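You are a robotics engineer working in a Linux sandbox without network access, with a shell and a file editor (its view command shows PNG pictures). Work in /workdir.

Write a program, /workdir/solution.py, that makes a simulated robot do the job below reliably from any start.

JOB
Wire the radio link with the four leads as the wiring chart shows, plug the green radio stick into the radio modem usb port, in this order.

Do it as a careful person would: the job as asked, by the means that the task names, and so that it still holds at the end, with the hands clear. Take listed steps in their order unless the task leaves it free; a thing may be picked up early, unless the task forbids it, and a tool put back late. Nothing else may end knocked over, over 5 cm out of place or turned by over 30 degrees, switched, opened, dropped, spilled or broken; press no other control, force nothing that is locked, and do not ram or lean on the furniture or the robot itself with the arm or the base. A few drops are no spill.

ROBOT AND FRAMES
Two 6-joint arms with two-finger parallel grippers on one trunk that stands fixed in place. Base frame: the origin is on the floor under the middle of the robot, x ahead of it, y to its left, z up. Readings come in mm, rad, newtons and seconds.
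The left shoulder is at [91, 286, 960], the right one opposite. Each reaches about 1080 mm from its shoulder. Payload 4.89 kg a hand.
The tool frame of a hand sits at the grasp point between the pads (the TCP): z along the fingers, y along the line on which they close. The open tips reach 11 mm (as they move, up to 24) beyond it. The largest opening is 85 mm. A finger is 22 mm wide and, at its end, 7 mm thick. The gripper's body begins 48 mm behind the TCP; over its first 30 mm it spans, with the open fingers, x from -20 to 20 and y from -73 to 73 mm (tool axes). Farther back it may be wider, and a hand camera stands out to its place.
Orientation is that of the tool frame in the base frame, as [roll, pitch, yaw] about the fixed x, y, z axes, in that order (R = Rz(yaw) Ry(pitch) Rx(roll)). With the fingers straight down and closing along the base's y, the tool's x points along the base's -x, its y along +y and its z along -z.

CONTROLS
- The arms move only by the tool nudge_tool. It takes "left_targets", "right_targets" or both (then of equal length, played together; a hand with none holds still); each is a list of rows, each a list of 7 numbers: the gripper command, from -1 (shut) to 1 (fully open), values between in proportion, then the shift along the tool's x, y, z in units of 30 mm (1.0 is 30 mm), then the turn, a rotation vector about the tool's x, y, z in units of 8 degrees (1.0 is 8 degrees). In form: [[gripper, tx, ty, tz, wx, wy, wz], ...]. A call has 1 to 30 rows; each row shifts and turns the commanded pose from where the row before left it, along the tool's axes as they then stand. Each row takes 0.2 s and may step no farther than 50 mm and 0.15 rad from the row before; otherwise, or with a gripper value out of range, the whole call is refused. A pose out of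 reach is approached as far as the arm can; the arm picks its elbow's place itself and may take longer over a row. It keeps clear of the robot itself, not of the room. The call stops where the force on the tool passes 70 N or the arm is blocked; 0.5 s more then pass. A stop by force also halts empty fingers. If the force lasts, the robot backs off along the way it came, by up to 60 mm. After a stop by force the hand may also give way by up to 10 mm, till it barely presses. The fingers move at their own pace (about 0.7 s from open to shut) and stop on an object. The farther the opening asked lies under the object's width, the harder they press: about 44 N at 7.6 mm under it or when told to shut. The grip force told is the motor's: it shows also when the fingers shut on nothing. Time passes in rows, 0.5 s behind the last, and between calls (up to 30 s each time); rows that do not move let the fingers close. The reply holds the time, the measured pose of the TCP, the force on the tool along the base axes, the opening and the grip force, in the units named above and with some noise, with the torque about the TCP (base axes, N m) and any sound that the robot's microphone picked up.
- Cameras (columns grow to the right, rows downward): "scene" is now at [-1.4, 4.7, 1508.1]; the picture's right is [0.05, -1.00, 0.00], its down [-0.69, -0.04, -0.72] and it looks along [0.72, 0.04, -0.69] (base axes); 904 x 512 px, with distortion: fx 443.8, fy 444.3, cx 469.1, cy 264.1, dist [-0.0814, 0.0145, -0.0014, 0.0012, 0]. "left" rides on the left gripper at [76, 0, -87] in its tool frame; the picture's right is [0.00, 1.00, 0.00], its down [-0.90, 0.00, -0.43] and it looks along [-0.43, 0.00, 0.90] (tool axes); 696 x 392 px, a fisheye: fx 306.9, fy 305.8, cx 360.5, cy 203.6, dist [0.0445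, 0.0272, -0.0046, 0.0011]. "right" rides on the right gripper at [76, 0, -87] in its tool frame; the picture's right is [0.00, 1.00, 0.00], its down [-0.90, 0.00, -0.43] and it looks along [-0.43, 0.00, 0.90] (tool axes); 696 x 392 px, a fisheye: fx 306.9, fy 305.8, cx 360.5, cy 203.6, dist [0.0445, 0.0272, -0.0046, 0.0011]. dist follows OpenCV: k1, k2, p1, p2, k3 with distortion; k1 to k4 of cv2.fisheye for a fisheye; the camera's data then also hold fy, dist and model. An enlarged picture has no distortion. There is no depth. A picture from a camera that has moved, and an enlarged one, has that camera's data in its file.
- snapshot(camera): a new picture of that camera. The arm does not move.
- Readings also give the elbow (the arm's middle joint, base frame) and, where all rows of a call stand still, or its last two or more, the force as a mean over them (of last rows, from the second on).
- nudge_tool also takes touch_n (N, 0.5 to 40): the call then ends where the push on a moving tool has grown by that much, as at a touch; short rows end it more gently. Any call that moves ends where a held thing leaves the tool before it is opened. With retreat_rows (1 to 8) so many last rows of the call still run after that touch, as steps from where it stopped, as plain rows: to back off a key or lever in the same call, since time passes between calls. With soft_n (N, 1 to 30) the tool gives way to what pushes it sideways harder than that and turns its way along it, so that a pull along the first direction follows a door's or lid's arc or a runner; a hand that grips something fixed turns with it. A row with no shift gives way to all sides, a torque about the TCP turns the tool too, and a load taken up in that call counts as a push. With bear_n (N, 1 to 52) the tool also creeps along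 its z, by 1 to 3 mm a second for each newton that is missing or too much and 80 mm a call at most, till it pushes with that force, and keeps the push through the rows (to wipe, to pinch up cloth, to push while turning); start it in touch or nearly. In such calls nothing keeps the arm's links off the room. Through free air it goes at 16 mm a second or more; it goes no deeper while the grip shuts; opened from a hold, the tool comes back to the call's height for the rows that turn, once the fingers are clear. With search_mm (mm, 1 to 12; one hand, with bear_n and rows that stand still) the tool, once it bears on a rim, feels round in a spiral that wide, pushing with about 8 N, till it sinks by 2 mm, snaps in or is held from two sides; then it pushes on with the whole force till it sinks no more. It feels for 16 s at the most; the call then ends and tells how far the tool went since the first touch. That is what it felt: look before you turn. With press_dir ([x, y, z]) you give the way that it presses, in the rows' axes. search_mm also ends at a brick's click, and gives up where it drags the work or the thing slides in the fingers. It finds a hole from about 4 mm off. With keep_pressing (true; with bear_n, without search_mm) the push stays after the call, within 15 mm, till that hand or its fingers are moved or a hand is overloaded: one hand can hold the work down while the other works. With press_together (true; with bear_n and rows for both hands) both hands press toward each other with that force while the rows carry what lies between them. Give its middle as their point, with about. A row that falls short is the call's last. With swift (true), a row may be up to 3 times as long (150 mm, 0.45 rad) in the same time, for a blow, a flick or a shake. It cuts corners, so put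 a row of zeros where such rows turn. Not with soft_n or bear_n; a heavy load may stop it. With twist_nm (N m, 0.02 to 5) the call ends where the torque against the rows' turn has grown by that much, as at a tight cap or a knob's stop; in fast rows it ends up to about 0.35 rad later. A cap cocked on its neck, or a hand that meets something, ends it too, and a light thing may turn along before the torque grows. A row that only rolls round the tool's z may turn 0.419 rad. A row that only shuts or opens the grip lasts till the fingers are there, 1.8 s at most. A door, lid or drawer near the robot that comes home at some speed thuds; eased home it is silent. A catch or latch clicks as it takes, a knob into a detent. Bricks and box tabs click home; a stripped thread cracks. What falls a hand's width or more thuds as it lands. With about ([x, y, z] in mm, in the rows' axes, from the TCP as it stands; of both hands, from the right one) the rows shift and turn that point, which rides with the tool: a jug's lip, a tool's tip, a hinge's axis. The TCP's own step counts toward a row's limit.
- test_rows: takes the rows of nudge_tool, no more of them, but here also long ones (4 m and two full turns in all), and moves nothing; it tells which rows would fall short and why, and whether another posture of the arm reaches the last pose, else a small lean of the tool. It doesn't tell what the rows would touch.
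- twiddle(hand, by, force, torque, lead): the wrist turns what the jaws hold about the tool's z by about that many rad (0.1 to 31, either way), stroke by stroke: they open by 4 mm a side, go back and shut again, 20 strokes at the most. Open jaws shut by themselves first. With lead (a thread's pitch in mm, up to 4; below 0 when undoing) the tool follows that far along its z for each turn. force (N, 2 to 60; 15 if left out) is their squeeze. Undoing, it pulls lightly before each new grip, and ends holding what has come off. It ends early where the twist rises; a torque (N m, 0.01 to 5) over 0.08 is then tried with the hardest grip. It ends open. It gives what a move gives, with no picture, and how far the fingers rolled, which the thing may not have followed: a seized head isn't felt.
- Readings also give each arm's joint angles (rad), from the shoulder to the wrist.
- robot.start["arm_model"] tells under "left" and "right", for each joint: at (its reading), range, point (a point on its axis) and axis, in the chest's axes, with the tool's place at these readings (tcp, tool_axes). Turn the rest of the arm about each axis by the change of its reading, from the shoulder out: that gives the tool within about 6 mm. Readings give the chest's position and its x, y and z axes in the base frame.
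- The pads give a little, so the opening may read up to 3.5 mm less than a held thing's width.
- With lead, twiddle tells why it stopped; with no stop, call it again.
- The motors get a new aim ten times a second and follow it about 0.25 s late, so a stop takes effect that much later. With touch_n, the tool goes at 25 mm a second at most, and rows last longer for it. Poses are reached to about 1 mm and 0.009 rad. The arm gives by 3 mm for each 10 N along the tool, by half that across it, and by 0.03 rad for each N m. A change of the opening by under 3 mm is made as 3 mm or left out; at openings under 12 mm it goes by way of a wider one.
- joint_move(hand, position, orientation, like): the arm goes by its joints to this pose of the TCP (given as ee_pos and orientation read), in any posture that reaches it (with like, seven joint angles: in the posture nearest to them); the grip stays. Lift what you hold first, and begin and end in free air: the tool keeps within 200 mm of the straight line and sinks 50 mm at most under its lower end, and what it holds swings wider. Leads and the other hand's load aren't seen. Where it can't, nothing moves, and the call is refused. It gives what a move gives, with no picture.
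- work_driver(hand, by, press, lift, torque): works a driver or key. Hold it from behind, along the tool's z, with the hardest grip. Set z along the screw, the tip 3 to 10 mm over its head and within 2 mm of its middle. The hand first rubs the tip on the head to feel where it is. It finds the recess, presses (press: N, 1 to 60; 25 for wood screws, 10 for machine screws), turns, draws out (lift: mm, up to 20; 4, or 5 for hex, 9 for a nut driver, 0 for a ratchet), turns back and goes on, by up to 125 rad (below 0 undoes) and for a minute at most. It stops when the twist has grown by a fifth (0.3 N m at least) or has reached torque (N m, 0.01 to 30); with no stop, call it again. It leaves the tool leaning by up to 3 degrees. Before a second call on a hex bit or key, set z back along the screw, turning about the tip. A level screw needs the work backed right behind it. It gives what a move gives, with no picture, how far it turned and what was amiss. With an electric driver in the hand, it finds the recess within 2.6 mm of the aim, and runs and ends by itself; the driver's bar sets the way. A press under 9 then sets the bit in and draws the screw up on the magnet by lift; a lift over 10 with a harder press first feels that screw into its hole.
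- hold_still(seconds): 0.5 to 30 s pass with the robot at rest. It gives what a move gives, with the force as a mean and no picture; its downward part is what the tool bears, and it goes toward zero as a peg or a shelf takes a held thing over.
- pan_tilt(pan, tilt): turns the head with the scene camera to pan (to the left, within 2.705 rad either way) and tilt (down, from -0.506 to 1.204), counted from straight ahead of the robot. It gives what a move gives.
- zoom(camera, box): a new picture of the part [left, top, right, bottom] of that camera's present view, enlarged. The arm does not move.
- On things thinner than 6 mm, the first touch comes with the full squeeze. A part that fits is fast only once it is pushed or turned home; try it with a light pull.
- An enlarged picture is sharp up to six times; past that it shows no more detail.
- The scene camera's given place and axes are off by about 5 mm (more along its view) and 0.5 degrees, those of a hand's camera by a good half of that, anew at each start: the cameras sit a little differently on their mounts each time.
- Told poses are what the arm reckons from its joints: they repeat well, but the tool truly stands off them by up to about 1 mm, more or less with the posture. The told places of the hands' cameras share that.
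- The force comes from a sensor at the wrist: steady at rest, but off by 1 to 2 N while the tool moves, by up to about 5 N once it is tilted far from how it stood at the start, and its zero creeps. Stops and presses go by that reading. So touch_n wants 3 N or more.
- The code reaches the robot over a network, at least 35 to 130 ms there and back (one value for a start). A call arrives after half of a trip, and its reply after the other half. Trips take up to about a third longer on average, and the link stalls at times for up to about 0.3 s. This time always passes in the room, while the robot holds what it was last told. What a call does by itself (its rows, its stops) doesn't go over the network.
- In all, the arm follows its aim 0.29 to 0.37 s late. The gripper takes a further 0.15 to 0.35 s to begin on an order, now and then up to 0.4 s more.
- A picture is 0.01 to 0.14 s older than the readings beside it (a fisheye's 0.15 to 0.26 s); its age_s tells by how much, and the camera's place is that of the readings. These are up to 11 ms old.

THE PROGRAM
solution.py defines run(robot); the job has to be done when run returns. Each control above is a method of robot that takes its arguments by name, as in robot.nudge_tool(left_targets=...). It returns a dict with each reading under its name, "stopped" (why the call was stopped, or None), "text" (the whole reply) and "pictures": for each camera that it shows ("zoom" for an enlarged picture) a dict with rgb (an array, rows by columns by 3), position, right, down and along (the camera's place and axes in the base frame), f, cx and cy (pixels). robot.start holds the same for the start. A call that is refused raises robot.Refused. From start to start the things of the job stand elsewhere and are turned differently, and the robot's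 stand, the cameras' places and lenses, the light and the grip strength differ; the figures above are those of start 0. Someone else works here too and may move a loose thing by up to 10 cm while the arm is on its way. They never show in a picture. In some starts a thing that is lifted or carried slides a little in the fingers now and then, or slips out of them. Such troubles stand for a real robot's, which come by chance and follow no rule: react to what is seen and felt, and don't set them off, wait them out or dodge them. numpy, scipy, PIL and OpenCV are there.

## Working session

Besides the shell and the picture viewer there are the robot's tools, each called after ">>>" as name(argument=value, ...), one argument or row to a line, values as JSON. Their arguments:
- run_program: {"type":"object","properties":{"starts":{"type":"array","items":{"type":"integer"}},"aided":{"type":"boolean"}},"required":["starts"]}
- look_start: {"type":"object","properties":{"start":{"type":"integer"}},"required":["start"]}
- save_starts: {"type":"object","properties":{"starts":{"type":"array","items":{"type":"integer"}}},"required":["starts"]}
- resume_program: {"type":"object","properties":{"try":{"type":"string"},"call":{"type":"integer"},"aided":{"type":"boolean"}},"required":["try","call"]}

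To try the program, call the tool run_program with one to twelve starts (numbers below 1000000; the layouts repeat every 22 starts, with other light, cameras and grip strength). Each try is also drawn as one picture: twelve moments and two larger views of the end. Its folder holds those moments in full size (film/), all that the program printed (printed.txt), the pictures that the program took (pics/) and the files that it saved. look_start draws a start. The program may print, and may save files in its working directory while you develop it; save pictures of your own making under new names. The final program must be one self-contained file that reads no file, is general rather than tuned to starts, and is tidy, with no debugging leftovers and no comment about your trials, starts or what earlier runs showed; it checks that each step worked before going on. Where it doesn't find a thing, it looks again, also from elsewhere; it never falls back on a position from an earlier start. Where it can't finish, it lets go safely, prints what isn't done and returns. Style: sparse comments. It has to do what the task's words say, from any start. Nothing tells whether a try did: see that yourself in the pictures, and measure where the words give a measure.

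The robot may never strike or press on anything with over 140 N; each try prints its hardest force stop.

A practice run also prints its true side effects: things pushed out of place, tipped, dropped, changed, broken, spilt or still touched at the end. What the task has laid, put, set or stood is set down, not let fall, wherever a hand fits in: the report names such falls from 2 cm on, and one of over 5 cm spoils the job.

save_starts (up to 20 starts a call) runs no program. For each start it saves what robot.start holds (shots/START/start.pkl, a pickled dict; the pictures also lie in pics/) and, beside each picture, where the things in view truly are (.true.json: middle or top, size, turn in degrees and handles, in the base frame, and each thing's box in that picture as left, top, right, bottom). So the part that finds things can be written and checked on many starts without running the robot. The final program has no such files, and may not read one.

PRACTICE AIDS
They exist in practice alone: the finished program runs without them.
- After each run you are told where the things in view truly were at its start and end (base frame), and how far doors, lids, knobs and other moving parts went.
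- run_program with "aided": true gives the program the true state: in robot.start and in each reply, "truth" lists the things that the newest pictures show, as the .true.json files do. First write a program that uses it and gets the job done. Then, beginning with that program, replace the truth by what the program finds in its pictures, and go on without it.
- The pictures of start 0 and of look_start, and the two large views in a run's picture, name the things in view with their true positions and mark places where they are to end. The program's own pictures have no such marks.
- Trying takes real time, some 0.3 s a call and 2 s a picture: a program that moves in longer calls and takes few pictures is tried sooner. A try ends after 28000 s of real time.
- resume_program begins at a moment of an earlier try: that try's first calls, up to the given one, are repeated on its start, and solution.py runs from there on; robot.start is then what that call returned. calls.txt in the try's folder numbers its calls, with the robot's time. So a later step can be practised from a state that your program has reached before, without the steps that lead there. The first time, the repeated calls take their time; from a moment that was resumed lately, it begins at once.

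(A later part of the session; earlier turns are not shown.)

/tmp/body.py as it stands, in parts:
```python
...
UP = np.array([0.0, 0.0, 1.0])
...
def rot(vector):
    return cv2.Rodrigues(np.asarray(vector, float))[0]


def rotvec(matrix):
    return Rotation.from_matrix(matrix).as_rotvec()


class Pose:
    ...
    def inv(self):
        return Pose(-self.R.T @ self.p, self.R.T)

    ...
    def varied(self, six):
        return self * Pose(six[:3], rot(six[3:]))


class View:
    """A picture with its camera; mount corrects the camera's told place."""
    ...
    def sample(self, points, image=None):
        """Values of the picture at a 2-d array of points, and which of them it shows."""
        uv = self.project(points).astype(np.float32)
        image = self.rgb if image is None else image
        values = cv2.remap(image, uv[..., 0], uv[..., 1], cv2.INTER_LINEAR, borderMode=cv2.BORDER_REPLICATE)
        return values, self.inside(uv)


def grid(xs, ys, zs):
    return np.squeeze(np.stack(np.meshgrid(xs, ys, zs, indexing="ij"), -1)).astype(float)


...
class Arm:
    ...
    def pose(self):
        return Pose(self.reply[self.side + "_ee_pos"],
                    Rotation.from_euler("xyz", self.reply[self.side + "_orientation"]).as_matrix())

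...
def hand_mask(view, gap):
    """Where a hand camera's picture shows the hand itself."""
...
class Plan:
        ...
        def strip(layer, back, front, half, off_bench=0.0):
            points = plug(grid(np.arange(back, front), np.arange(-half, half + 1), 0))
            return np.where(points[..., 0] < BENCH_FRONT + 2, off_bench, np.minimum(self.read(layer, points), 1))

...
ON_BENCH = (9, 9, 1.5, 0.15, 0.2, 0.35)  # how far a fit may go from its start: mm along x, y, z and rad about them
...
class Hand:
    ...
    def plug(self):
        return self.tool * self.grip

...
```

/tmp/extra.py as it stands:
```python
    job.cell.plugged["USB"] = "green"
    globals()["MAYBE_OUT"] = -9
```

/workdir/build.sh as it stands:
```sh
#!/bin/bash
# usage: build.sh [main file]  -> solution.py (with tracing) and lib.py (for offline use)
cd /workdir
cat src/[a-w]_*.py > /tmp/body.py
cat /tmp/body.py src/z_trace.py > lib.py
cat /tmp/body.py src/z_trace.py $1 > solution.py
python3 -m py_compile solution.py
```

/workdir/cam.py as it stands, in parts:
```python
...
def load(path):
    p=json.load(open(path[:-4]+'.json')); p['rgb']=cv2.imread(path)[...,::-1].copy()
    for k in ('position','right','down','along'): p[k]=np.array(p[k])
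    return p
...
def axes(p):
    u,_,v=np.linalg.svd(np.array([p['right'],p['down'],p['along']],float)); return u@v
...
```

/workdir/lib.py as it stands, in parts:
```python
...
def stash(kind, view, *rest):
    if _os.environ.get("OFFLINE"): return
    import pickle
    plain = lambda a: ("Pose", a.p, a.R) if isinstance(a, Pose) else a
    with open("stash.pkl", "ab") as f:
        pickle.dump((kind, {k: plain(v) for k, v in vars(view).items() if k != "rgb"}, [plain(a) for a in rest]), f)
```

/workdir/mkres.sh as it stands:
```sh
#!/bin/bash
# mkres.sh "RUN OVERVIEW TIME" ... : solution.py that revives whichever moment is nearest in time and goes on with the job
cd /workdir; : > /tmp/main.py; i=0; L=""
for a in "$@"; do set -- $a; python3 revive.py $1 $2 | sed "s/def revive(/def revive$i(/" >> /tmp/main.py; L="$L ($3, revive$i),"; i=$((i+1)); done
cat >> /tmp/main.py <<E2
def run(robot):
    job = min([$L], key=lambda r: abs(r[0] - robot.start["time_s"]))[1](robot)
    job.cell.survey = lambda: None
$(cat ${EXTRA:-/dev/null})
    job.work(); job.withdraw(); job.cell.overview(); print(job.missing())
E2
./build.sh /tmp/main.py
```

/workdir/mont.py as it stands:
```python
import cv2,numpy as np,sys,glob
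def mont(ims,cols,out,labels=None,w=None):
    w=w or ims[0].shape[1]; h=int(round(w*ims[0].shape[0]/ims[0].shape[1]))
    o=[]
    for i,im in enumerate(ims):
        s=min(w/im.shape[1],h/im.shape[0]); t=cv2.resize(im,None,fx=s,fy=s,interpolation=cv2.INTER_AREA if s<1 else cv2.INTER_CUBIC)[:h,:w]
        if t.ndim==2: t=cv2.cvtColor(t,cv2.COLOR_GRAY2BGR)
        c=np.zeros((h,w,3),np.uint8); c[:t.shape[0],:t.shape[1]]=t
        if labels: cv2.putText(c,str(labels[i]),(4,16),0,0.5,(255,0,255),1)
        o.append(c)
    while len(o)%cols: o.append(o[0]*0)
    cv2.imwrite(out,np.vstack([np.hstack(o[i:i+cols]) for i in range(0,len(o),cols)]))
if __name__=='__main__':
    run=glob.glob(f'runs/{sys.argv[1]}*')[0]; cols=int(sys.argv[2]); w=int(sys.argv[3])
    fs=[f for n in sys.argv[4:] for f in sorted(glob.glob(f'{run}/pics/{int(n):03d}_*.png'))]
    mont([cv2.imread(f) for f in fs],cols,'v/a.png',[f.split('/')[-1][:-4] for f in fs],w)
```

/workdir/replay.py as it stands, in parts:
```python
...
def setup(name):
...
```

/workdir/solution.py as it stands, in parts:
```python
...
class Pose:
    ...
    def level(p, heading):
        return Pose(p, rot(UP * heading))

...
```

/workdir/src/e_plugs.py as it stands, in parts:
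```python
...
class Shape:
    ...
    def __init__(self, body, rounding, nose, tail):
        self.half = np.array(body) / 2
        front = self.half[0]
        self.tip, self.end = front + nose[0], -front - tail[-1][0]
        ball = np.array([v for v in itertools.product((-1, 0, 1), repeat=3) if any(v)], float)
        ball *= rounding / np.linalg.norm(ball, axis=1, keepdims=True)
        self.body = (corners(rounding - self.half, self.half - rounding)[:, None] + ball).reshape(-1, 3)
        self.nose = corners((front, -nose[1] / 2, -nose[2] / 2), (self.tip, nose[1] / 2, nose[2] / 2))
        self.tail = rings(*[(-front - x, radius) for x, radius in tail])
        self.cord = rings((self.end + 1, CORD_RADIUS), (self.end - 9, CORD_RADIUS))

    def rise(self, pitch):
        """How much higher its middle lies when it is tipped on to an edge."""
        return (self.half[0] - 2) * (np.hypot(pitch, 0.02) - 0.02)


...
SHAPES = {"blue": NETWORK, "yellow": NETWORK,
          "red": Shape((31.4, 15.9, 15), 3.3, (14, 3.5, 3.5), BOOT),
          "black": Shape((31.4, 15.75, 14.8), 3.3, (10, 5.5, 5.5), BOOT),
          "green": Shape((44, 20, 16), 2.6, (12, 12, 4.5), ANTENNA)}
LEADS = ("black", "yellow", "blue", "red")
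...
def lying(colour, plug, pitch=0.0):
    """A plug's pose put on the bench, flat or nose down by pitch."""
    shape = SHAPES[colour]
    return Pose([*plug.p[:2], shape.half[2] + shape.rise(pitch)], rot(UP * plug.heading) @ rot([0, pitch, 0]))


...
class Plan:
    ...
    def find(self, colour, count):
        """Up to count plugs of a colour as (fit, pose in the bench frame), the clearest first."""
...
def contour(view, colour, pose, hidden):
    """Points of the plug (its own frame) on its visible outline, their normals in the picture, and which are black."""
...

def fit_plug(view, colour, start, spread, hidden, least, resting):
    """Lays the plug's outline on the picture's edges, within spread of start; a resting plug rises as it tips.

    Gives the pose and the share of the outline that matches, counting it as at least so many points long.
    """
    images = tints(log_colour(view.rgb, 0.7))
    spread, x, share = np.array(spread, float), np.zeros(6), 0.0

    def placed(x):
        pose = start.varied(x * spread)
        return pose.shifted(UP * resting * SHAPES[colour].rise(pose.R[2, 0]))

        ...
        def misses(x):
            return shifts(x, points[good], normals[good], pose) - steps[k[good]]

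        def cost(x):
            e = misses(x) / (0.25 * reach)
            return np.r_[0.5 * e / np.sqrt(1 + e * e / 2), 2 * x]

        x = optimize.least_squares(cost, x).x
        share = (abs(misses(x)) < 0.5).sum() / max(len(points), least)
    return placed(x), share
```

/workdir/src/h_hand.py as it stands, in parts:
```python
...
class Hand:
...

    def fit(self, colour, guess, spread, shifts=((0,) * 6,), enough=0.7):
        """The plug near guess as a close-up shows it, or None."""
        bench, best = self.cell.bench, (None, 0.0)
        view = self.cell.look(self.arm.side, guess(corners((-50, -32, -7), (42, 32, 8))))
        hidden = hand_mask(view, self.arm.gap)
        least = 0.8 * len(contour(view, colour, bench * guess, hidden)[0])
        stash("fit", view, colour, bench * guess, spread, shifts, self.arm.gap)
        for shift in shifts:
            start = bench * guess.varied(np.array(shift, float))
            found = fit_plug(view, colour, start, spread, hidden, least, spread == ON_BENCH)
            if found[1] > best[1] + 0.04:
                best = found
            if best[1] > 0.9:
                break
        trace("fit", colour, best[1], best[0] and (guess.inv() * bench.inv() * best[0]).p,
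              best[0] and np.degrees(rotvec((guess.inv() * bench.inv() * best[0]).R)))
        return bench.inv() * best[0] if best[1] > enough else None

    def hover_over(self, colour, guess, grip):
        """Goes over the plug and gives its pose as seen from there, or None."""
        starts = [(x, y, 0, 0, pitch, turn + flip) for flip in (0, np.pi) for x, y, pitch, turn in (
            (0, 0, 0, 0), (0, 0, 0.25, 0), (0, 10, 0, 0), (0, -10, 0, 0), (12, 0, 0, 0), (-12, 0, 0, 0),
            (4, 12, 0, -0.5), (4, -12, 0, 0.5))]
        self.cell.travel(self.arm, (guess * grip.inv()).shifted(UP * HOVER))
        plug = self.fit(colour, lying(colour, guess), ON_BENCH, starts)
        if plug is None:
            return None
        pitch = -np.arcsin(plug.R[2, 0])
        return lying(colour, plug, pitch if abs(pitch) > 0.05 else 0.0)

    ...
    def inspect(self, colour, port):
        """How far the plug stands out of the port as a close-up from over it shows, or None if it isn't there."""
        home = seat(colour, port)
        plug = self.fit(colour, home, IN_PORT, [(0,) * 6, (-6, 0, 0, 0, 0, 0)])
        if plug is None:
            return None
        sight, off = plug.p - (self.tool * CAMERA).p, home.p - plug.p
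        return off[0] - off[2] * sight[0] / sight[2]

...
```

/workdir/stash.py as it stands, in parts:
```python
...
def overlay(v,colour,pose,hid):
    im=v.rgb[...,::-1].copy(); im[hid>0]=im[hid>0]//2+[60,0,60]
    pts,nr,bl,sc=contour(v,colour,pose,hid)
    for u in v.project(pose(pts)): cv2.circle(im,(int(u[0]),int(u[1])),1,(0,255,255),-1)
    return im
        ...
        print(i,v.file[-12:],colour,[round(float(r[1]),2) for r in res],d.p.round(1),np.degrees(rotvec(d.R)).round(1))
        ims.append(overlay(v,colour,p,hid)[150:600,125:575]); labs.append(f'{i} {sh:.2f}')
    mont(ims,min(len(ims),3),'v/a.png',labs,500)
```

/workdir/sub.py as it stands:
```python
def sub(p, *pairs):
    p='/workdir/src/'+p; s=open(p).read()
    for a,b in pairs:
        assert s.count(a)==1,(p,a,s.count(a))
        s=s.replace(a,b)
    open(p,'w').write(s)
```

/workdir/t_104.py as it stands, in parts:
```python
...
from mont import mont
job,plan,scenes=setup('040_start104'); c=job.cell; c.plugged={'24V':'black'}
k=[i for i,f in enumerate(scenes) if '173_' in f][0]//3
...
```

```bash
cd /workdir && grep -n "rise(" src/*.py | grep -v "^src/x_" && python3 - <<'E'
from sub import sub
sub('e_plugs.py',
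('''        self.half = np.array(body) / 2
''','''        self.half, self.rounding = np.array(body) / 2, rounding
'''),
('''    def rise(self, pitch):
        """How much higher its middle lies when it is tipped on to an edge."""
        return (self.half[0] - 2) * (np.hypot(pitch, 0.02) - 0.02)
''','''    def rise(self, axes):
        """How much higher its middle lies when it is tipped or rolled on to an edge."""
        return (self.half - self.rounding) @ (np.hypot(axes[2], 0.02) - [0.02, 0.02, 1])
'''),
('''    shape = SHAPES[colour]
    return Pose([*plug.p[:2], shape.half[2] + shape.rise(pitch)], rot(UP * plug.heading) @ rot([0, pitch, 0]))
''','''    shape, axes = SHAPES[colour], rot(UP * plug.heading) @ rot([0, pitch, 0])
    return Pose([*plug.p[:2], shape.half[2] + shape.rise(axes)], axes)
'''),
('SHAPES[colour].rise(pose.R[2, 0])','SHAPES[colour].rise(pose.R)'),
('''def fit_plug(view''','''def back_to_front(view, image, colour, pose):
    """A lead's plug has much the same outline both ways round, but only its cord's end has its colour."""
    ends = grid(SHAPES[colour].half[0] + np.arange(7, 14), (-1, 0, 1), 1)
    nose, tail = (view.sample(pose(ends * [way, 1, 1]), image)[0].mean() for way in (1, -1))
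    return nose > tail


def fit_plug(view'''),
('''        share = (abs(misses(x)) < 0.5).sum() / max(len(points), least)
    return placed(x), share
''','''        share = (abs(misses(x)) < 0.5).sum() / max(len(points), least)
    if resting and colour in LEADS and back_to_front(view, images[colour], colour, placed(x)):
        share = 0.0
    return placed(x), share
'''))
E
./build.sh; cat > t_104b.py <<'E'
import os; os.environ['OFFLINE']='0'
from replay import *
from stash import overlay
from mont import mont
import time
job,plan,scenes=setup('040_start104'); c=job.cell; c.plugged={'24V':'black'}
k=[i for i,f in enumerate(scenes) if '244_' in f][0]//3
p=plan(k); print([(f,g.p.round(),np.degrees(g.heading)) for f,g in p.find('black',2)])
guess=p.find('black',1)[0][1]
ims=[];labs=[]
for n in (248,251,253,304):
    v=View(load(f'runs/040_start104/pics/{n}_zoom.png'),c.mounts['left']); hid=hand_mask(v,38)
    least=0.8*len(contour(v,'black',c.bench*guess,hid)[0])
    starts = [(x, y, 0, *rotvec(rot(UP*(turn + flip)) @ rot([roll,0,0]) @ rot([0,pitch,0]))) for flip in (0, np.pi) for x, y, roll, pitch, turn in (
            (0, 0,0, 0, 0), (0, 0,0, 0.25, 0), (0, 10,0, 0, 0), (0, -10,0, 0, 0), (12, 0, 0,0, 0), (-12,0, 0, 0, 0),
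            (4, 12,0, 0, -0.5), (4, -12,0, 0, 0.5),(0,0,0.4,0,0),(0,0,-0.4,0,0),(0,0,0.8,0,0))]
    res=[]; t=time.time()
    for s in starts:
        st=guess.varied(np.array(s,float))
        res.append(fit_plug(v,'black',c.bench*st,ON_BENCH,hid,least,True))
    q,sh=max(res,key=lambda r:r[1]); d=c.bench.inv()*q
    print(n,[round(float(r[1]),2) for r in res],d.p.round(1),Rotation.from_matrix(d.R).as_euler('xyz',True).round(1),time.time()-t)
    ims.append(overlay(v,'black',q,hid)[180:680,120:620]); labs.append(f'{sh:.2f}')
mont(ims,4,'v/a.png',labs,400)
E
python3 t_104b.py
```

```text
src/e_plugs.py:25:    def rise(self, pitch):
src/e_plugs.py:46:    return Pose([*plug.p[:2], shape.half[2] + shape.rise(pitch)], rot(UP * plug.heading) @ rot([0, pitch, 0]))
src/e_plugs.py:240:        return pose.shifted(UP * resting * SHAPES[colour].rise(pose.R[2, 0]))
[(np.float32(0.7022208), array([-76., 252.,   7.]), np.float64(-30.00000000000003)), (np.float32(0.3755647), array([ -7., 444.,   7.]), np.float64(170.0))]
248 [0.0, 0.0, 0.0, 0.26, 0.0, 0.39, 0.0, 0.0, 0.0, 0.0, 0.0, 0.71, 0.68, 0.7, 0.24, 0.7, 0.0, 0.35, 0.27, 0.0, 0.76, 0.9] [-68.1 254.1   4.4] [ 42.5   1.4 166.5] 3.4642112255096436
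251 [0.0, 0.0, 0.55, 0.4, 0.48, 0.0, 0.47, 0.0, 0.0, 0.0, 0.0, 0.52, 0.55, 0.61, 0.31, 0.0, 0.53, 0.0, 0.36, 1.0, 0.88, 0.99] [-76.7 257.3   8. ] [ 29.5  -4.  166.6] 3.225271701812744
253 [0.0, 0.0, 0.38, 0.18, 0.41, 0.0, 0.0, 0.0, 0.0, 0.0, 0.61, 0.56, 0.54, 0.6, 0.24, 0.0, 0.0, 0.33, 0.19, 0.99, 0.77, 0.79] [-69.9 255.9   7.3] [ 30.7   2.8 166.7] 3.844935178756714
304 [0.0, 0.0, 0.0, 0.33, 0.56, 0.0, 0.49, 0.0, 0.0, 0.0, 0.0, 0.55, 0.52, 0.51, 0.27, 0.0, 0.44, 0.0, 0.39, 0.99, 0.83, 1.0] [-78.  257.1   6.5] [ 39.3  -6.5 166.3] 3.746185779571533
```

View /workdir/v/a.png

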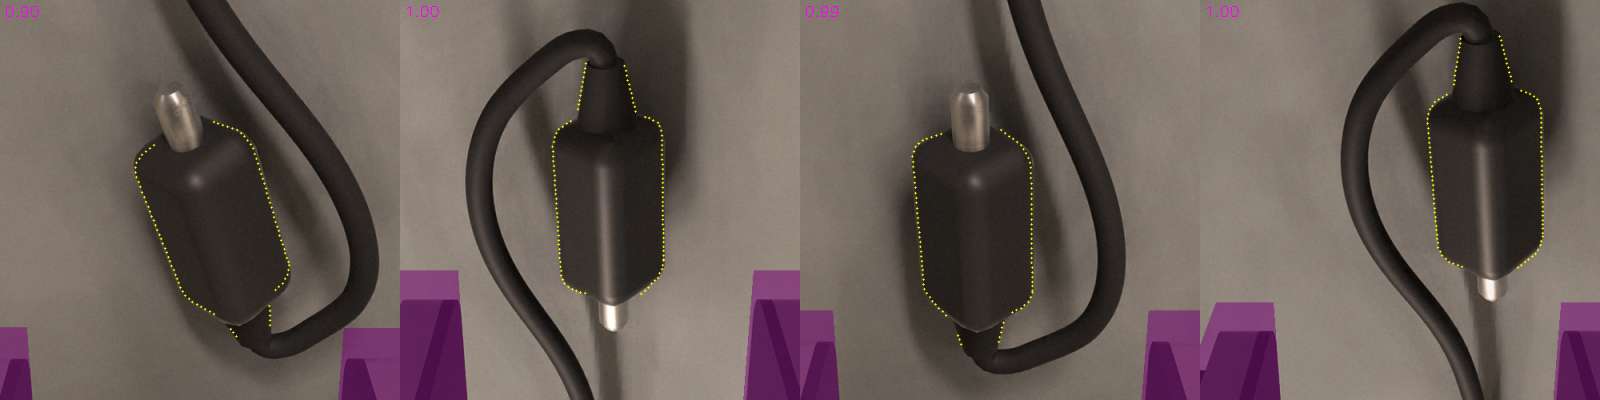

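```bash
cd /workdir && python3 - <<'E'
from sub import sub
sub('h_hand.py',
('''    def fit(self, colour, guess, spread, shifts=((0,) * 6,), enough=0.7):''','''    def fit(self, colour, guess, spread, others=(), enough=0.7):'''),
('''        """The plug near guess as a close-up shows it, or None."""''','''        """The plug near guess, or near other poses given from there, as a close-up shows it, or None."""'''),
('''        stash("fit", view, colour, bench * guess, spread, shifts, self.arm.gap)
        for shift in shifts:
            start = bench * guess.varied(np.array(shift, float))
            found = fit_plug(view, colour, start, spread, hidden, least, spread == ON_BENCH)
''','''        stash("fit", view, colour, bench * guess, spread, [(0,) * 6] + [(*o.p, *rotvec(o.R)) for o in others], self.arm.gap)
        for start in (guess, *(guess * other for other in others)):
            found = fit_plug(view, colour, bench * start, spread, hidden, least, spread == ON_BENCH)
'''),
('''        starts = [(x, y, 0, 0, pitch, turn + flip) for flip in (0, np.pi) for x, y, pitch, turn in (
            (0, 0, 0, 0), (0, 0, 0.25, 0), (0, 10, 0, 0), (0, -10, 0, 0), (12, 0, 0, 0), (-12, 0, 0, 0),
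            (4, 12, 0, -0.5), (4, -12, 0, 0.5))]
''','''        shifted = [Pose.level([x, y, 0], turn) for x, y, turn in (
            (0, 0, 0), (0, 10, 0), (0, -10, 0), (12, 0, 0), (-12, 0, 0), (4, 12, -0.5), (4, -12, 0.5))]
        tipped = [Pose([0, 0, 0], rot([roll, pitch, 0])) for roll, pitch in ((0, 0.25), (0.5, 0), (-0.5, 0))]
        others = [pose * Pose.level([0, 0, 0], flip) for flip in (0, np.pi) for pose in shifted + tipped][1:]
'''),
('ON_BENCH, starts)','ON_BENCH, others)'),
('IN_PORT, [(0,) * 6, (-6, 0, 0, 0, 0, 0)])','IN_PORT, [Pose([-6, 0, 0])])'))
E
python3 - <<'E'
import pickle
bp,bh,m=pickle.load(open('/tmp/c104.pkl','rb')); pickle.dump((bp,bh,m,{'24V':'black'}),open('/workdir/runs/040_start104/over01.pkl','wb'))
E
sed -n 136,150p runs/040_start104/calls.txt; ./mkres.sh "040_start104 1 400"; tail -8 solution.py
```

```text
136 341.2 s zoom
137 342.1 s nudge_tool
138 342.9 s nudge_tool
139 344.6 s nudge_tool
140 346.2 s nudge_tool
141 348.2 s nudge_tool
142 349.6 s nudge_tool
143 353.5 s nudge_tool
144 354.3 s nudge_tool
145 354.4 s zoom
146 354.4 s zoom
147 354.5 s zoom
148 362.3 s nudge_tool
149 362.3 s zoom
150 369.5 s nudge_tool
        arm.joints = {"left": [-0.23, 0.183, 0.0, 1.702, 1.885, 1.571, -0.229], "right": [0.379, 0.227, 0.0, 1.426, 1.655, 1.569, 0.38]}[side]
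    return job

def run(robot):
    job = min([ (400, revive0),], key=lambda r: abs(r[0] - robot.start["time_s"]))[1](robot)
    job.cell.survey = lambda: None

    job.work(); job.withdraw(); job.cell.overview(); print(job.missing())
```

```bash
cd /workdir && python3 - <<'E'
from sub import sub
sub('h_hand.py',('[pose * Pose.level([0, 0, 0], flip) for flip','[Pose.level([0, 0, 0], flip) * pose for flip'))
E
echo '    STEPS[:] = STEPS[:2]' > /tmp/extra.py; EXTRA=/tmp/extra.py ./mkres.sh "040_start104 1 400"; tail -4 solution.py
```

```text
    job = min([ (400, revive0),], key=lambda r: abs(r[0] - robot.start["time_s"]))[1](robot)
    job.cell.survey = lambda: None
    STEPS[:] = STEPS[:2]
    job.work(); job.withdraw(); job.cell.overview(); print(job.missing())
```

>>> resume_program(
  try="040_start104",
  call=144,
)

```text
start 104: the program ran to its end; ended at 399 s after 35 calls; force stops 0; side effects: none; picture: runs/041_start104/film.png
truly, at the start (base frame, mm): blue network lead middle [709.0, 378.0, 743.0]; blue network plug middle [822.0, 415.0, 747.0], turned -98.0 degrees; blue network plug middle [807.0, 312.0, 747.0], turned -98.0 degrees; red trigger lead middle [733.0, 78.0, 743.0]; red trigger plug middle [783.0, 186.0, 747.0], turned -50.0 degrees; red trigger plug middle [849.0, 106.0, 747.0], turned -50.0 degrees; black power lead middle [699.0, -44.0, 743.0]; black power plug middle [779.0, 32.0, 747.0], turned -66.0 degrees; black power plug middle [821.0, -63.0, 747.0], turned -66.0 degrees; yellow network lead middle [638.0, -162.0, 743.0]; yellow network plug middle [733.0, -92.0, 747.0], turned -80.0 degrees; yellow network plug middle [752.0, -194.0, 747.0], turned -80.0 degrees; green radio stick middle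 [913.0, 448.0, 748.0], turned -94.0 degrees; yellow cleaning cloth middle [819.0, 708.0, 851.0], its own corners [[948.0, 849.0, 851.0], [688.0, 839.0, 851.0], [695.0, 576.0, 851.0], [954.0, 586.0, 852.0]], 100% lying open
truly, at the end (base frame, mm): blue network lead middle [683.0, 4.0, 743.0]; blue network plug middle [788.0, 58.0, 747.0], turned -89.0 degrees; blue network plug middle [791.0, -41.0, 747.0], turned -86.0 degrees; red trigger lead middle [681.0, -158.0, 743.0]; red trigger plug middle [786.0, -101.0, 747.0], turned -88.0 degrees; red trigger plug middle [790.0, -206.0, 747.0], turned -87.0 degrees; black power lead middle [778.0, 319.0, 761.0]; black power plug middle [879.0, 338.0, 780.0], turned -90.0 degrees; black power plug middle [879.0, 268.0, 780.0], turned -90.0 degrees; yellow network lead middle [685.0, 150.0, 743.0]; yellow network plug middle [790.0, 194.0, 747.0], turned -95.0 degrees; yellow network plug middle [793.0, 104.0, 747.0], turned -87.0 degrees; green radio stick middle [913.0, 448.0, 748.0], turned -94.0 degrees; radio modem usb port middle [901.0, 227.0, 780.0], turned -90.0 degrees
truly, parts that move: top tool drawer unit drawer slides from 0 (shut) to 405 (open) mm: 0 at the start, 0 to 0 on the way, 0 at the end; second tool drawer unit drawer slides from 0 (shut) to 405 (open) mm: 0 at the start, 0 to 0 on the way, 0 at the end
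[]
```

>>> resume_program(
  try="040_start104",
  call=209,
)

```text
start 104: the program ran to its end; ended at 776 s after 158 calls; force stops 0; side effects: none; picture: runs/042_start104/film.png
truly, at the start (base frame, mm): blue network lead middle [709.0, 378.0, 743.0]; blue network plug middle [822.0, 415.0, 747.0], turned -98.0 degrees; blue network plug middle [807.0, 312.0, 747.0], turned -98.0 degrees; red trigger lead middle [733.0, 78.0, 743.0]; red trigger plug middle [783.0, 186.0, 747.0], turned -50.0 degrees; red trigger plug middle [849.0, 106.0, 747.0], turned -50.0 degrees; black power lead middle [699.0, -44.0, 743.0]; black power plug middle [779.0, 32.0, 747.0], turned -66.0 degrees; black power plug middle [821.0, -63.0, 747.0], turned -66.0 degrees; yellow network lead middle [638.0, -162.0, 743.0]; yellow network plug middle [733.0, -92.0, 747.0], turned -80.0 degrees; yellow network plug middle [752.0, -194.0, 747.0], turned -80.0 degrees; green radio stick middle [913.0, 448.0, 748.0], turned -94.0 degrees; yellow cleaning cloth middle [819.0, 708.0, 851.0], its own corners [[948.0, 849.0, 851.0], [688.0, 839.0, 851.0], [695.0, 576.0, 851.0], [954.0, 586.0, 852.0]], 100% lying open
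truly, at the end (base frame, mm): blue network lead middle [683.0, 4.0, 743.0]; blue network plug middle [788.0, 58.0, 747.0], turned -89.0 degrees; blue network plug middle [791.0, -41.0, 747.0], turned -86.0 degrees; red trigger lead middle [681.0, -158.0, 743.0]; red trigger plug middle [786.0, -101.0, 747.0], turned -88.0 degrees; red trigger plug middle [790.0, -206.0, 747.0], turned -87.0 degrees; black power lead middle [805.0, 308.0, 762.0]; black power plug middle [879.0, 338.0, 780.0], turned -90.0 degrees; black power plug middle [879.0, 268.0, 781.0], turned -90.0 degrees; yellow network lead middle [685.0, 150.0, 743.0]; yellow network plug middle [790.0, 194.0, 747.0], turned -95.0 degrees; yellow network plug middle [793.0, 104.0, 747.0], turned -87.0 degrees; green radio stick middle [913.0, 448.0, 748.0], turned -94.0 degrees; radio modem usb port middle [901.0, 227.0, 780.0], turned -90.0 degrees
Setback: the black plug is not properly in the hand
Setback: the black plug is not properly in the hand
Setback: the black plug is not properly in the hand
Setback: the black plug is not properly in the hand
Setback: the fingers did not close cleanly on the black plug
Setback: the black plug is not where it was seen
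[]
```

```bash
cd /workdir && grep -v "^    " runs/042_start104/log.txt | cut -c1-130 | head -70; grep -v "^    " runs/041_start104/log.txt | cut -c1-130 | head -20; python3 - <<'E'
import cv2,glob
from mont import mont
fs=sorted(glob.glob('runs/041_start104/over*.jpg'))+sorted(glob.glob('runs/042_start104/over*.jpg'))
mont([cv2.imread(f)[:,:420] for f in fs],5,'v/a.png',[f[5:8]+f[-6:-4] for f in fs],300)
E
```

```text
overview 1
found black [-65.0 275.0 -10.0]
found yellow [-106.0 104.0 0.0] [-108.0 194.0 -10.0]
found blue [-111.0 57.0 0.0] [-107.0 -42.0 0.0]
found red [-112.0 -102.0 0.0] [-108.0 -206.0 0.0]
taking black DC 8.09 left [16.0 0.0] False 38.00
fit black 0.91 [-7.1 6.3 -0.1] [-0.0 -5.2 172.5]
taking black DC 7.66 left [12.0 0.0] False 38.00
fit black 0.98 [5.1 1.2 2.1] [-11.8 -5.0 0.7]
taking black DC 4.92 left [8.0 0.0] False 38.00
fit black 0.98 [-0.2 -0.0 1.9] [-11.9 -4.5 -0.4]
staged 17.20 1.60
shut 16.00 41.70
fit black 0.44 [2.9 0.1 1.5] [-0.0 -0.5 0.3]
TROUBLE the black plug is not properly in the hand
overview 2
found black [-61.0 273.0 -10.0]
found yellow [-106.0 104.0 0.0] [-108.0 194.0 -10.0]
found blue [-110.0 58.0 0.0] [-107.0 -41.0 0.0]
found red [-112.0 -102.0 0.0] [-108.0 -207.0 0.0]
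taking black DC 8.09 left [16.0 0.0] False 38.00
fit black 0.84 [-6.1 7.3 0.6] [-5.3 -12.4 155.9]
taking black DC 7.66 left [12.0 0.0] False 38.00
fit black 0.95 [5.6 3.1 1.8] [-3.8 -7.0 2.5]
taking black DC 4.92 left [8.0 0.0] True 38.00
fit black 0.93 [-0.0 0.2 1.8] [-3.2 -7.3 -0.2]
staged 17.70 0.10
shut 16.30 42.00
fit black 0.26 [1.4 -0.0 1.1] [-0.1 -1.3 0.0]
TROUBLE the black plug is not properly in the hand
overview 3
found black [-58.0 275.0 -10.0]
found yellow [-106.0 104.0 0.0] [-108.0 194.0 -10.0]
found blue [-111.0 57.0 0.0] [-107.0 -42.0 0.0]
found red [-112.0 -102.0 0.0] [-108.0 -206.0 0.0]
taking black DC 8.09 left [16.0 0.0] False 38.00
fit black 1.00 [-6.1 7.8 0.7] [3.5 -10.8 159.5]
taking black DC 4.92 left [8.0 0.0] False 38.00
fit black 0.95 [5.0 2.1 2.4] [-9.4 -7.3 0.7]
taking black DC 4.65 left [8.0 0.0] True 38.00
fit black 0.96 [-0.1 0.7 2.5] [-9.4 -7.8 -0.6]
staged 17.20 0.80
shut 16.00 41.80
fit black 0.00 None None
TROUBLE the black plug is not properly in the hand
overview 4
found black [-56.0 278.0 -10.0]
found yellow [-106.0 104.0 0.0] [-108.0 194.0 -10.0]
found blue [-111.0 57.0 0.0] [-107.0 -42.0 0.0]
found red [-112.0 -102.0 0.0] [-108.0 -206.0 0.0]
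taking black DC 8.09 left [16.0 0.0] False 38.00
fit black 0.99 [-5.4 7.3 0.3] [-1.8 -13.5 161.6]
taking black DC 7.33 left [12.0 0.0] False 38.00
fit black 0.98 [4.1 2.2 2.1] [-9.1 -6.5 0.9]
taking black DC 4.92 left [8.0 0.0] True 38.00
fit black 0.96 [0.9 0.0 2.3] [-9.3 -7.4 -0.6]
staged 17.20 1.00
shut 16.00 41.80
fit black 0.00 None None
TROUBLE the black plug is not properly in the hand
overview 5
found black [-59.0 279.0 -10.0]
found yellow [-106.0 104.0 0.0] [-108.0 194.0 -10.0]
found blue [-111.0 57.0 0.0] [-107.0 -41.0 0.0]
found red [-112.0 -102.0 0.0] [-108.0 -206.0 0.0]
taking black DC 8.09 left [16.0 0.0] False 38.00
fit black 0.96 [-6.1 6.3 0.3] [-0.5 -14.4 162.0]
taking black DC 7.66 left [12.0 0.0] False 38.00
fit black 0.97 [4.8 1.2 2.6] [-9.6 -8.1 0.4]
taking black DC 3.00 left [8.0 0.0] True 38.00
overview 1
found black [-112.0 238.0 -20.0]
found yellow [-105.0 104.0 0.0] [-108.0 194.0 -10.0]
found blue [-110.0 58.0 0.0] [-106.0 -41.0 0.0]
found red [-112.0 -102.0 0.0] [-108.0 -206.0 0.0]
taking black DC 8.09 left [16.0 0.0] False 38.00
fit black 1.00 [5.3 7.2 -1.1] [-1.2 1.2 15.1]
taking black DC 8.09 left [16.0 0.0] False 38.00
fit black 1.00 [0.7 -0.2 -0.9] [0.6 0.3 0.3]
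staged 17.70 0.00
shut 16.00 41.90
fit black 0.63 [-1.7 0.1 0.0] [0.1 -4.2 -0.6]
fit black 0.97 [0.5 0.8 0.3] [0.1 1.3 -0.8]
slip 0.57 [0.5 0.0 0.3] [0.0 1.3 0.0]
fit black 0.95 [0.3 0.8 0.5] [0.1 1.5 -0.7]
slip 0.56 [0.3 0.0 0.5] [0.0 1.5 0.0]
pushed 15.00 False False [-4.3 -1.2 -1.0] [-0.3 0.7 0.1] [0.2 1.6 -0.7]
pushed 46.00 False True [2.2 -1.3 0.2] [-0.2 2.6 0.1] [1.3 8.5 -0.3]
fit black 0.98 [2.4 -0.5 -0.8] [-0.1 -1.0 -0.1]
check black 24V -1.67
```

View /workdir/v/a.png

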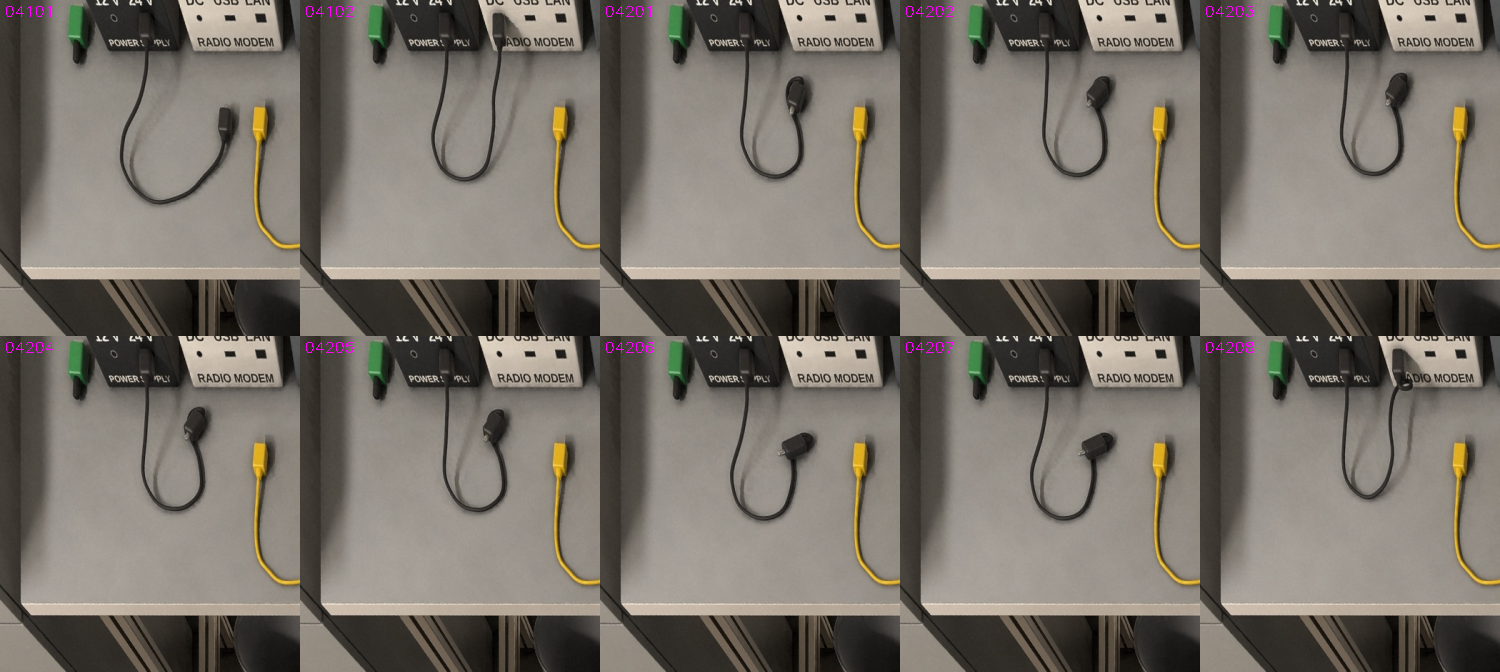

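```bash
cd /workdir && python3 - <<'E'
import glob,re,numpy as np,collections
first=collections.defaultdict(list); slips=collections.defaultdict(list); tr=collections.Counter(); pushes=collections.defaultdict(list)
for f in sorted(glob.glob('runs/03[058]_*/log.txt')):
    L=[l for l in open(f) if not l.startswith('    ')]
    col=None;n=0
    for i,l in enumerate(L):
        if l.startswith('fit '): col=l.split()[1]
        if l.startswith('shut') and L[i+1].startswith('fit'):
            w=L[i+1].split(); nums=re.findall(r'-?\d+\.?\d*',L[i+1])
            first[w[1]].append([float(v) for v in nums] if len(nums)==7 else [0]*7); n=0
        if l.startswith('slip'): slips[col].append(float(l.split()[1]))
        if l.startswith('pushed'):
            n+=1
            if l.split()[3]=='True': pushes[col].append(n)
        if l.startswith('TROUBLE') and '035' not in f: tr[l.strip()]+=1
for c in first:
    a=np.array(first[c]); print(c,len(a),'share',np.percentile(a[:,0],[0,2,10,50]).round(2),'pitch',np.percentile(a[:,5],[0,5,50,95,100]).round(1),'x',np.percentile(a[:,1],[0,5,50,95,100]).round(1),'slip',np.percentile(slips[c],[50,90,97,100]).round(2),collections.Counter(pushes[c]))
print(tr)
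E
```

```text
black 74 share [0.62 0.88 0.94 1.  ] pitch [-4.6 -0.5  0.2  2.   4.1] x [-1.6 -0.6  0.4  1.1  2.4] slip [0.28 0.62 0.81 0.99] Counter({2: 71, 6: 1})
yellow 76 share [1. 1. 1. 1.] pitch [-0.7 -0.5  0.   0.7  1.1] x [-0.9 -0.4  0.2  0.9  1.3] slip [0.18 0.44 0.75 2.73] Counter({2: 71, 3: 1})
blue 77 share [0.98 0.99 1.   1.  ] pitch [-0.4 -0.2  0.2  0.8  1.3] x [-0.8 -0.6 -0.1  0.6  1.4] slip [0.18 0.44 0.69 1.06] Counter({2: 72})
red 87 share [0.87 0.91 0.96 1.  ] pitch [-2.9 -0.4  0.2  8.   8.8] x [-0.8 -0.3  0.3  2.7  3.1] slip [0.16 0.38 0.46 0.81] Counter({2: 70})
green 47 share [0.85 0.86 0.87 0.89] pitch [-5.1 -4.9 -4.2 -0.9 -0.6] x [-0.4 -0.2  1.   2.4  3.2] slip [0.24 0.49 0.75 1.12] Counter({2: 34})
Counter({'TROUBLE the red plug did not click into TRIG': 15, 'TROUBLE no hand can get at the green plug': 12, 'TROUBLE the green plug is not where it was seen': 2, 'TROUBLE the fingers did not close cleanly on the green plug': 1, 'TROUBLE the green plug was caught or lost on its way': 1, "TROUBLE something is in the fingers' way at the yellow plug": 1, 'TROUBLE the yellow plug was caught or lost on its way': 1})
```

```bash
cd /workdir && ./build.sh && python3 final.py && diff old/final_039.py solution.py; cp solution.py old/final_043.py; cp -r src old/src_043
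```

```text
unused global _
unused global _
unused global _
undefined set()
1691 lines; over 125: []
[]
501c501
<         self.half = np.array(body) / 2
---
>         self.half, self.rounding = np.array(body) / 2, rounding
511,513c511,513
<     def rise(self, pitch):
<         """How much higher its middle lies when it is tipped on to an edge."""
<         return (self.half[0] - 2) * (np.hypot(pitch, 0.02) - 0.02)
---
>     def rise(self, axes):
>         """How much higher its middle lies when it is tipped or rolled on to an edge."""
>         return (self.half - self.rounding) @ (np.hypot(axes[2], 0.02) - [0.02, 0.02, 1])
531,532c531,532
<     shape = SHAPES[colour]
<     return Pose([*plug.p[:2], shape.half[2] + shape.rise(pitch)], rot(UP * plug.heading) @ rot([0, pitch, 0]))
---
>     shape, axes = SHAPES[colour], rot(UP * plug.heading) @ rot([0, pitch, 0])
>     return Pose([*plug.p[:2], shape.half[2] + shape.rise(axes)], axes)
713a714,720
> def back_to_front(view, image, colour, pose):
>     """A lead's plug has much the same outline both ways round, but only its cord's end has its colour."""
>     ends = grid(SHAPES[colour].half[0] + np.arange(7, 14), (-1, 0, 1), 1)
>     nose, tail = (view.sample(pose(ends * [way, 1, 1]), image)[0].mean() for way in (1, -1))
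>     return nose > tail
> 
> 
724c731
<         return pose.shifted(UP * resting * SHAPES[colour].rise(pose.R[2, 0]))
---
>         return pose.shifted(UP * resting * SHAPES[colour].rise(pose.R))
757a765,766
>     if resting and colour in LEADS and back_to_front(view, images[colour], colour, placed(x)):
>         share = 0.0
1160,1161c1169,1170
<     def fit(self, colour, guess, spread, shifts=((0,) * 6,), enough=0.7):
<         """The plug near guess as a close-up shows it, or None."""
---
>     def fit(self, colour, guess, spread, others=(), enough=0.7):
>         """The plug near guess, or near other poses given from there, as a close-up shows it, or None."""
1166,1168c1175,1176
<         for shift in shifts:
<             start = bench * guess.varied(np.array(shift, float))
<             found = fit_plug(view, colour, start, spread, hidden, least, spread == ON_BENCH)
---
>         for start in (guess, *(guess * other for other in others)):
>             found = fit_plug(view, colour, bench * start, spread, hidden, least, spread == ON_BENCH)
1177,1179c1185,1188
<         starts = [(x, y, 0, 0, pitch, turn + flip) for flip in (0, np.pi) for x, y, pitch, turn in (
<             (0, 0, 0, 0), (0, 0, 0.25, 0), (0, 10, 0, 0), (0, -10, 0, 0), (12, 0, 0, 0), (-12, 0, 0, 0),
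<             (4, 12, 0, -0.5), (4, -12, 0, 0.5))]
---
>         shifted = [Pose.level([x, y, 0], turn) for x, y, turn in (
>             (0, 0, 0), (0, 10, 0), (0, -10, 0), (12, 0, 0), (-12, 0, 0), (4, 12, -0.5), (4, -12, 0.5))]
>         tipped = [Pose([0, 0, 0], rot([roll, pitch, 0])) for roll, pitch in ((0, 0.25), (0.5, 0), (-0.5, 0))]
>         others = [Pose.level([0, 0, 0], flip) * pose for flip in (0, np.pi) for pose in shifted + tipped][1:]
1181c1190
<         plug = self.fit(colour, lying(colour, guess), ON_BENCH, starts)
---
>         plug = self.fit(colour, lying(colour, guess), ON_BENCH, others)
1283c1292
<         plug = self.fit(colour, home, IN_PORT, [(0,) * 6, (-6, 0, 0, 0, 0, 0)])
---
>         plug = self.fit(colour, home, IN_PORT, [Pose([-6, 0, 0])])
```

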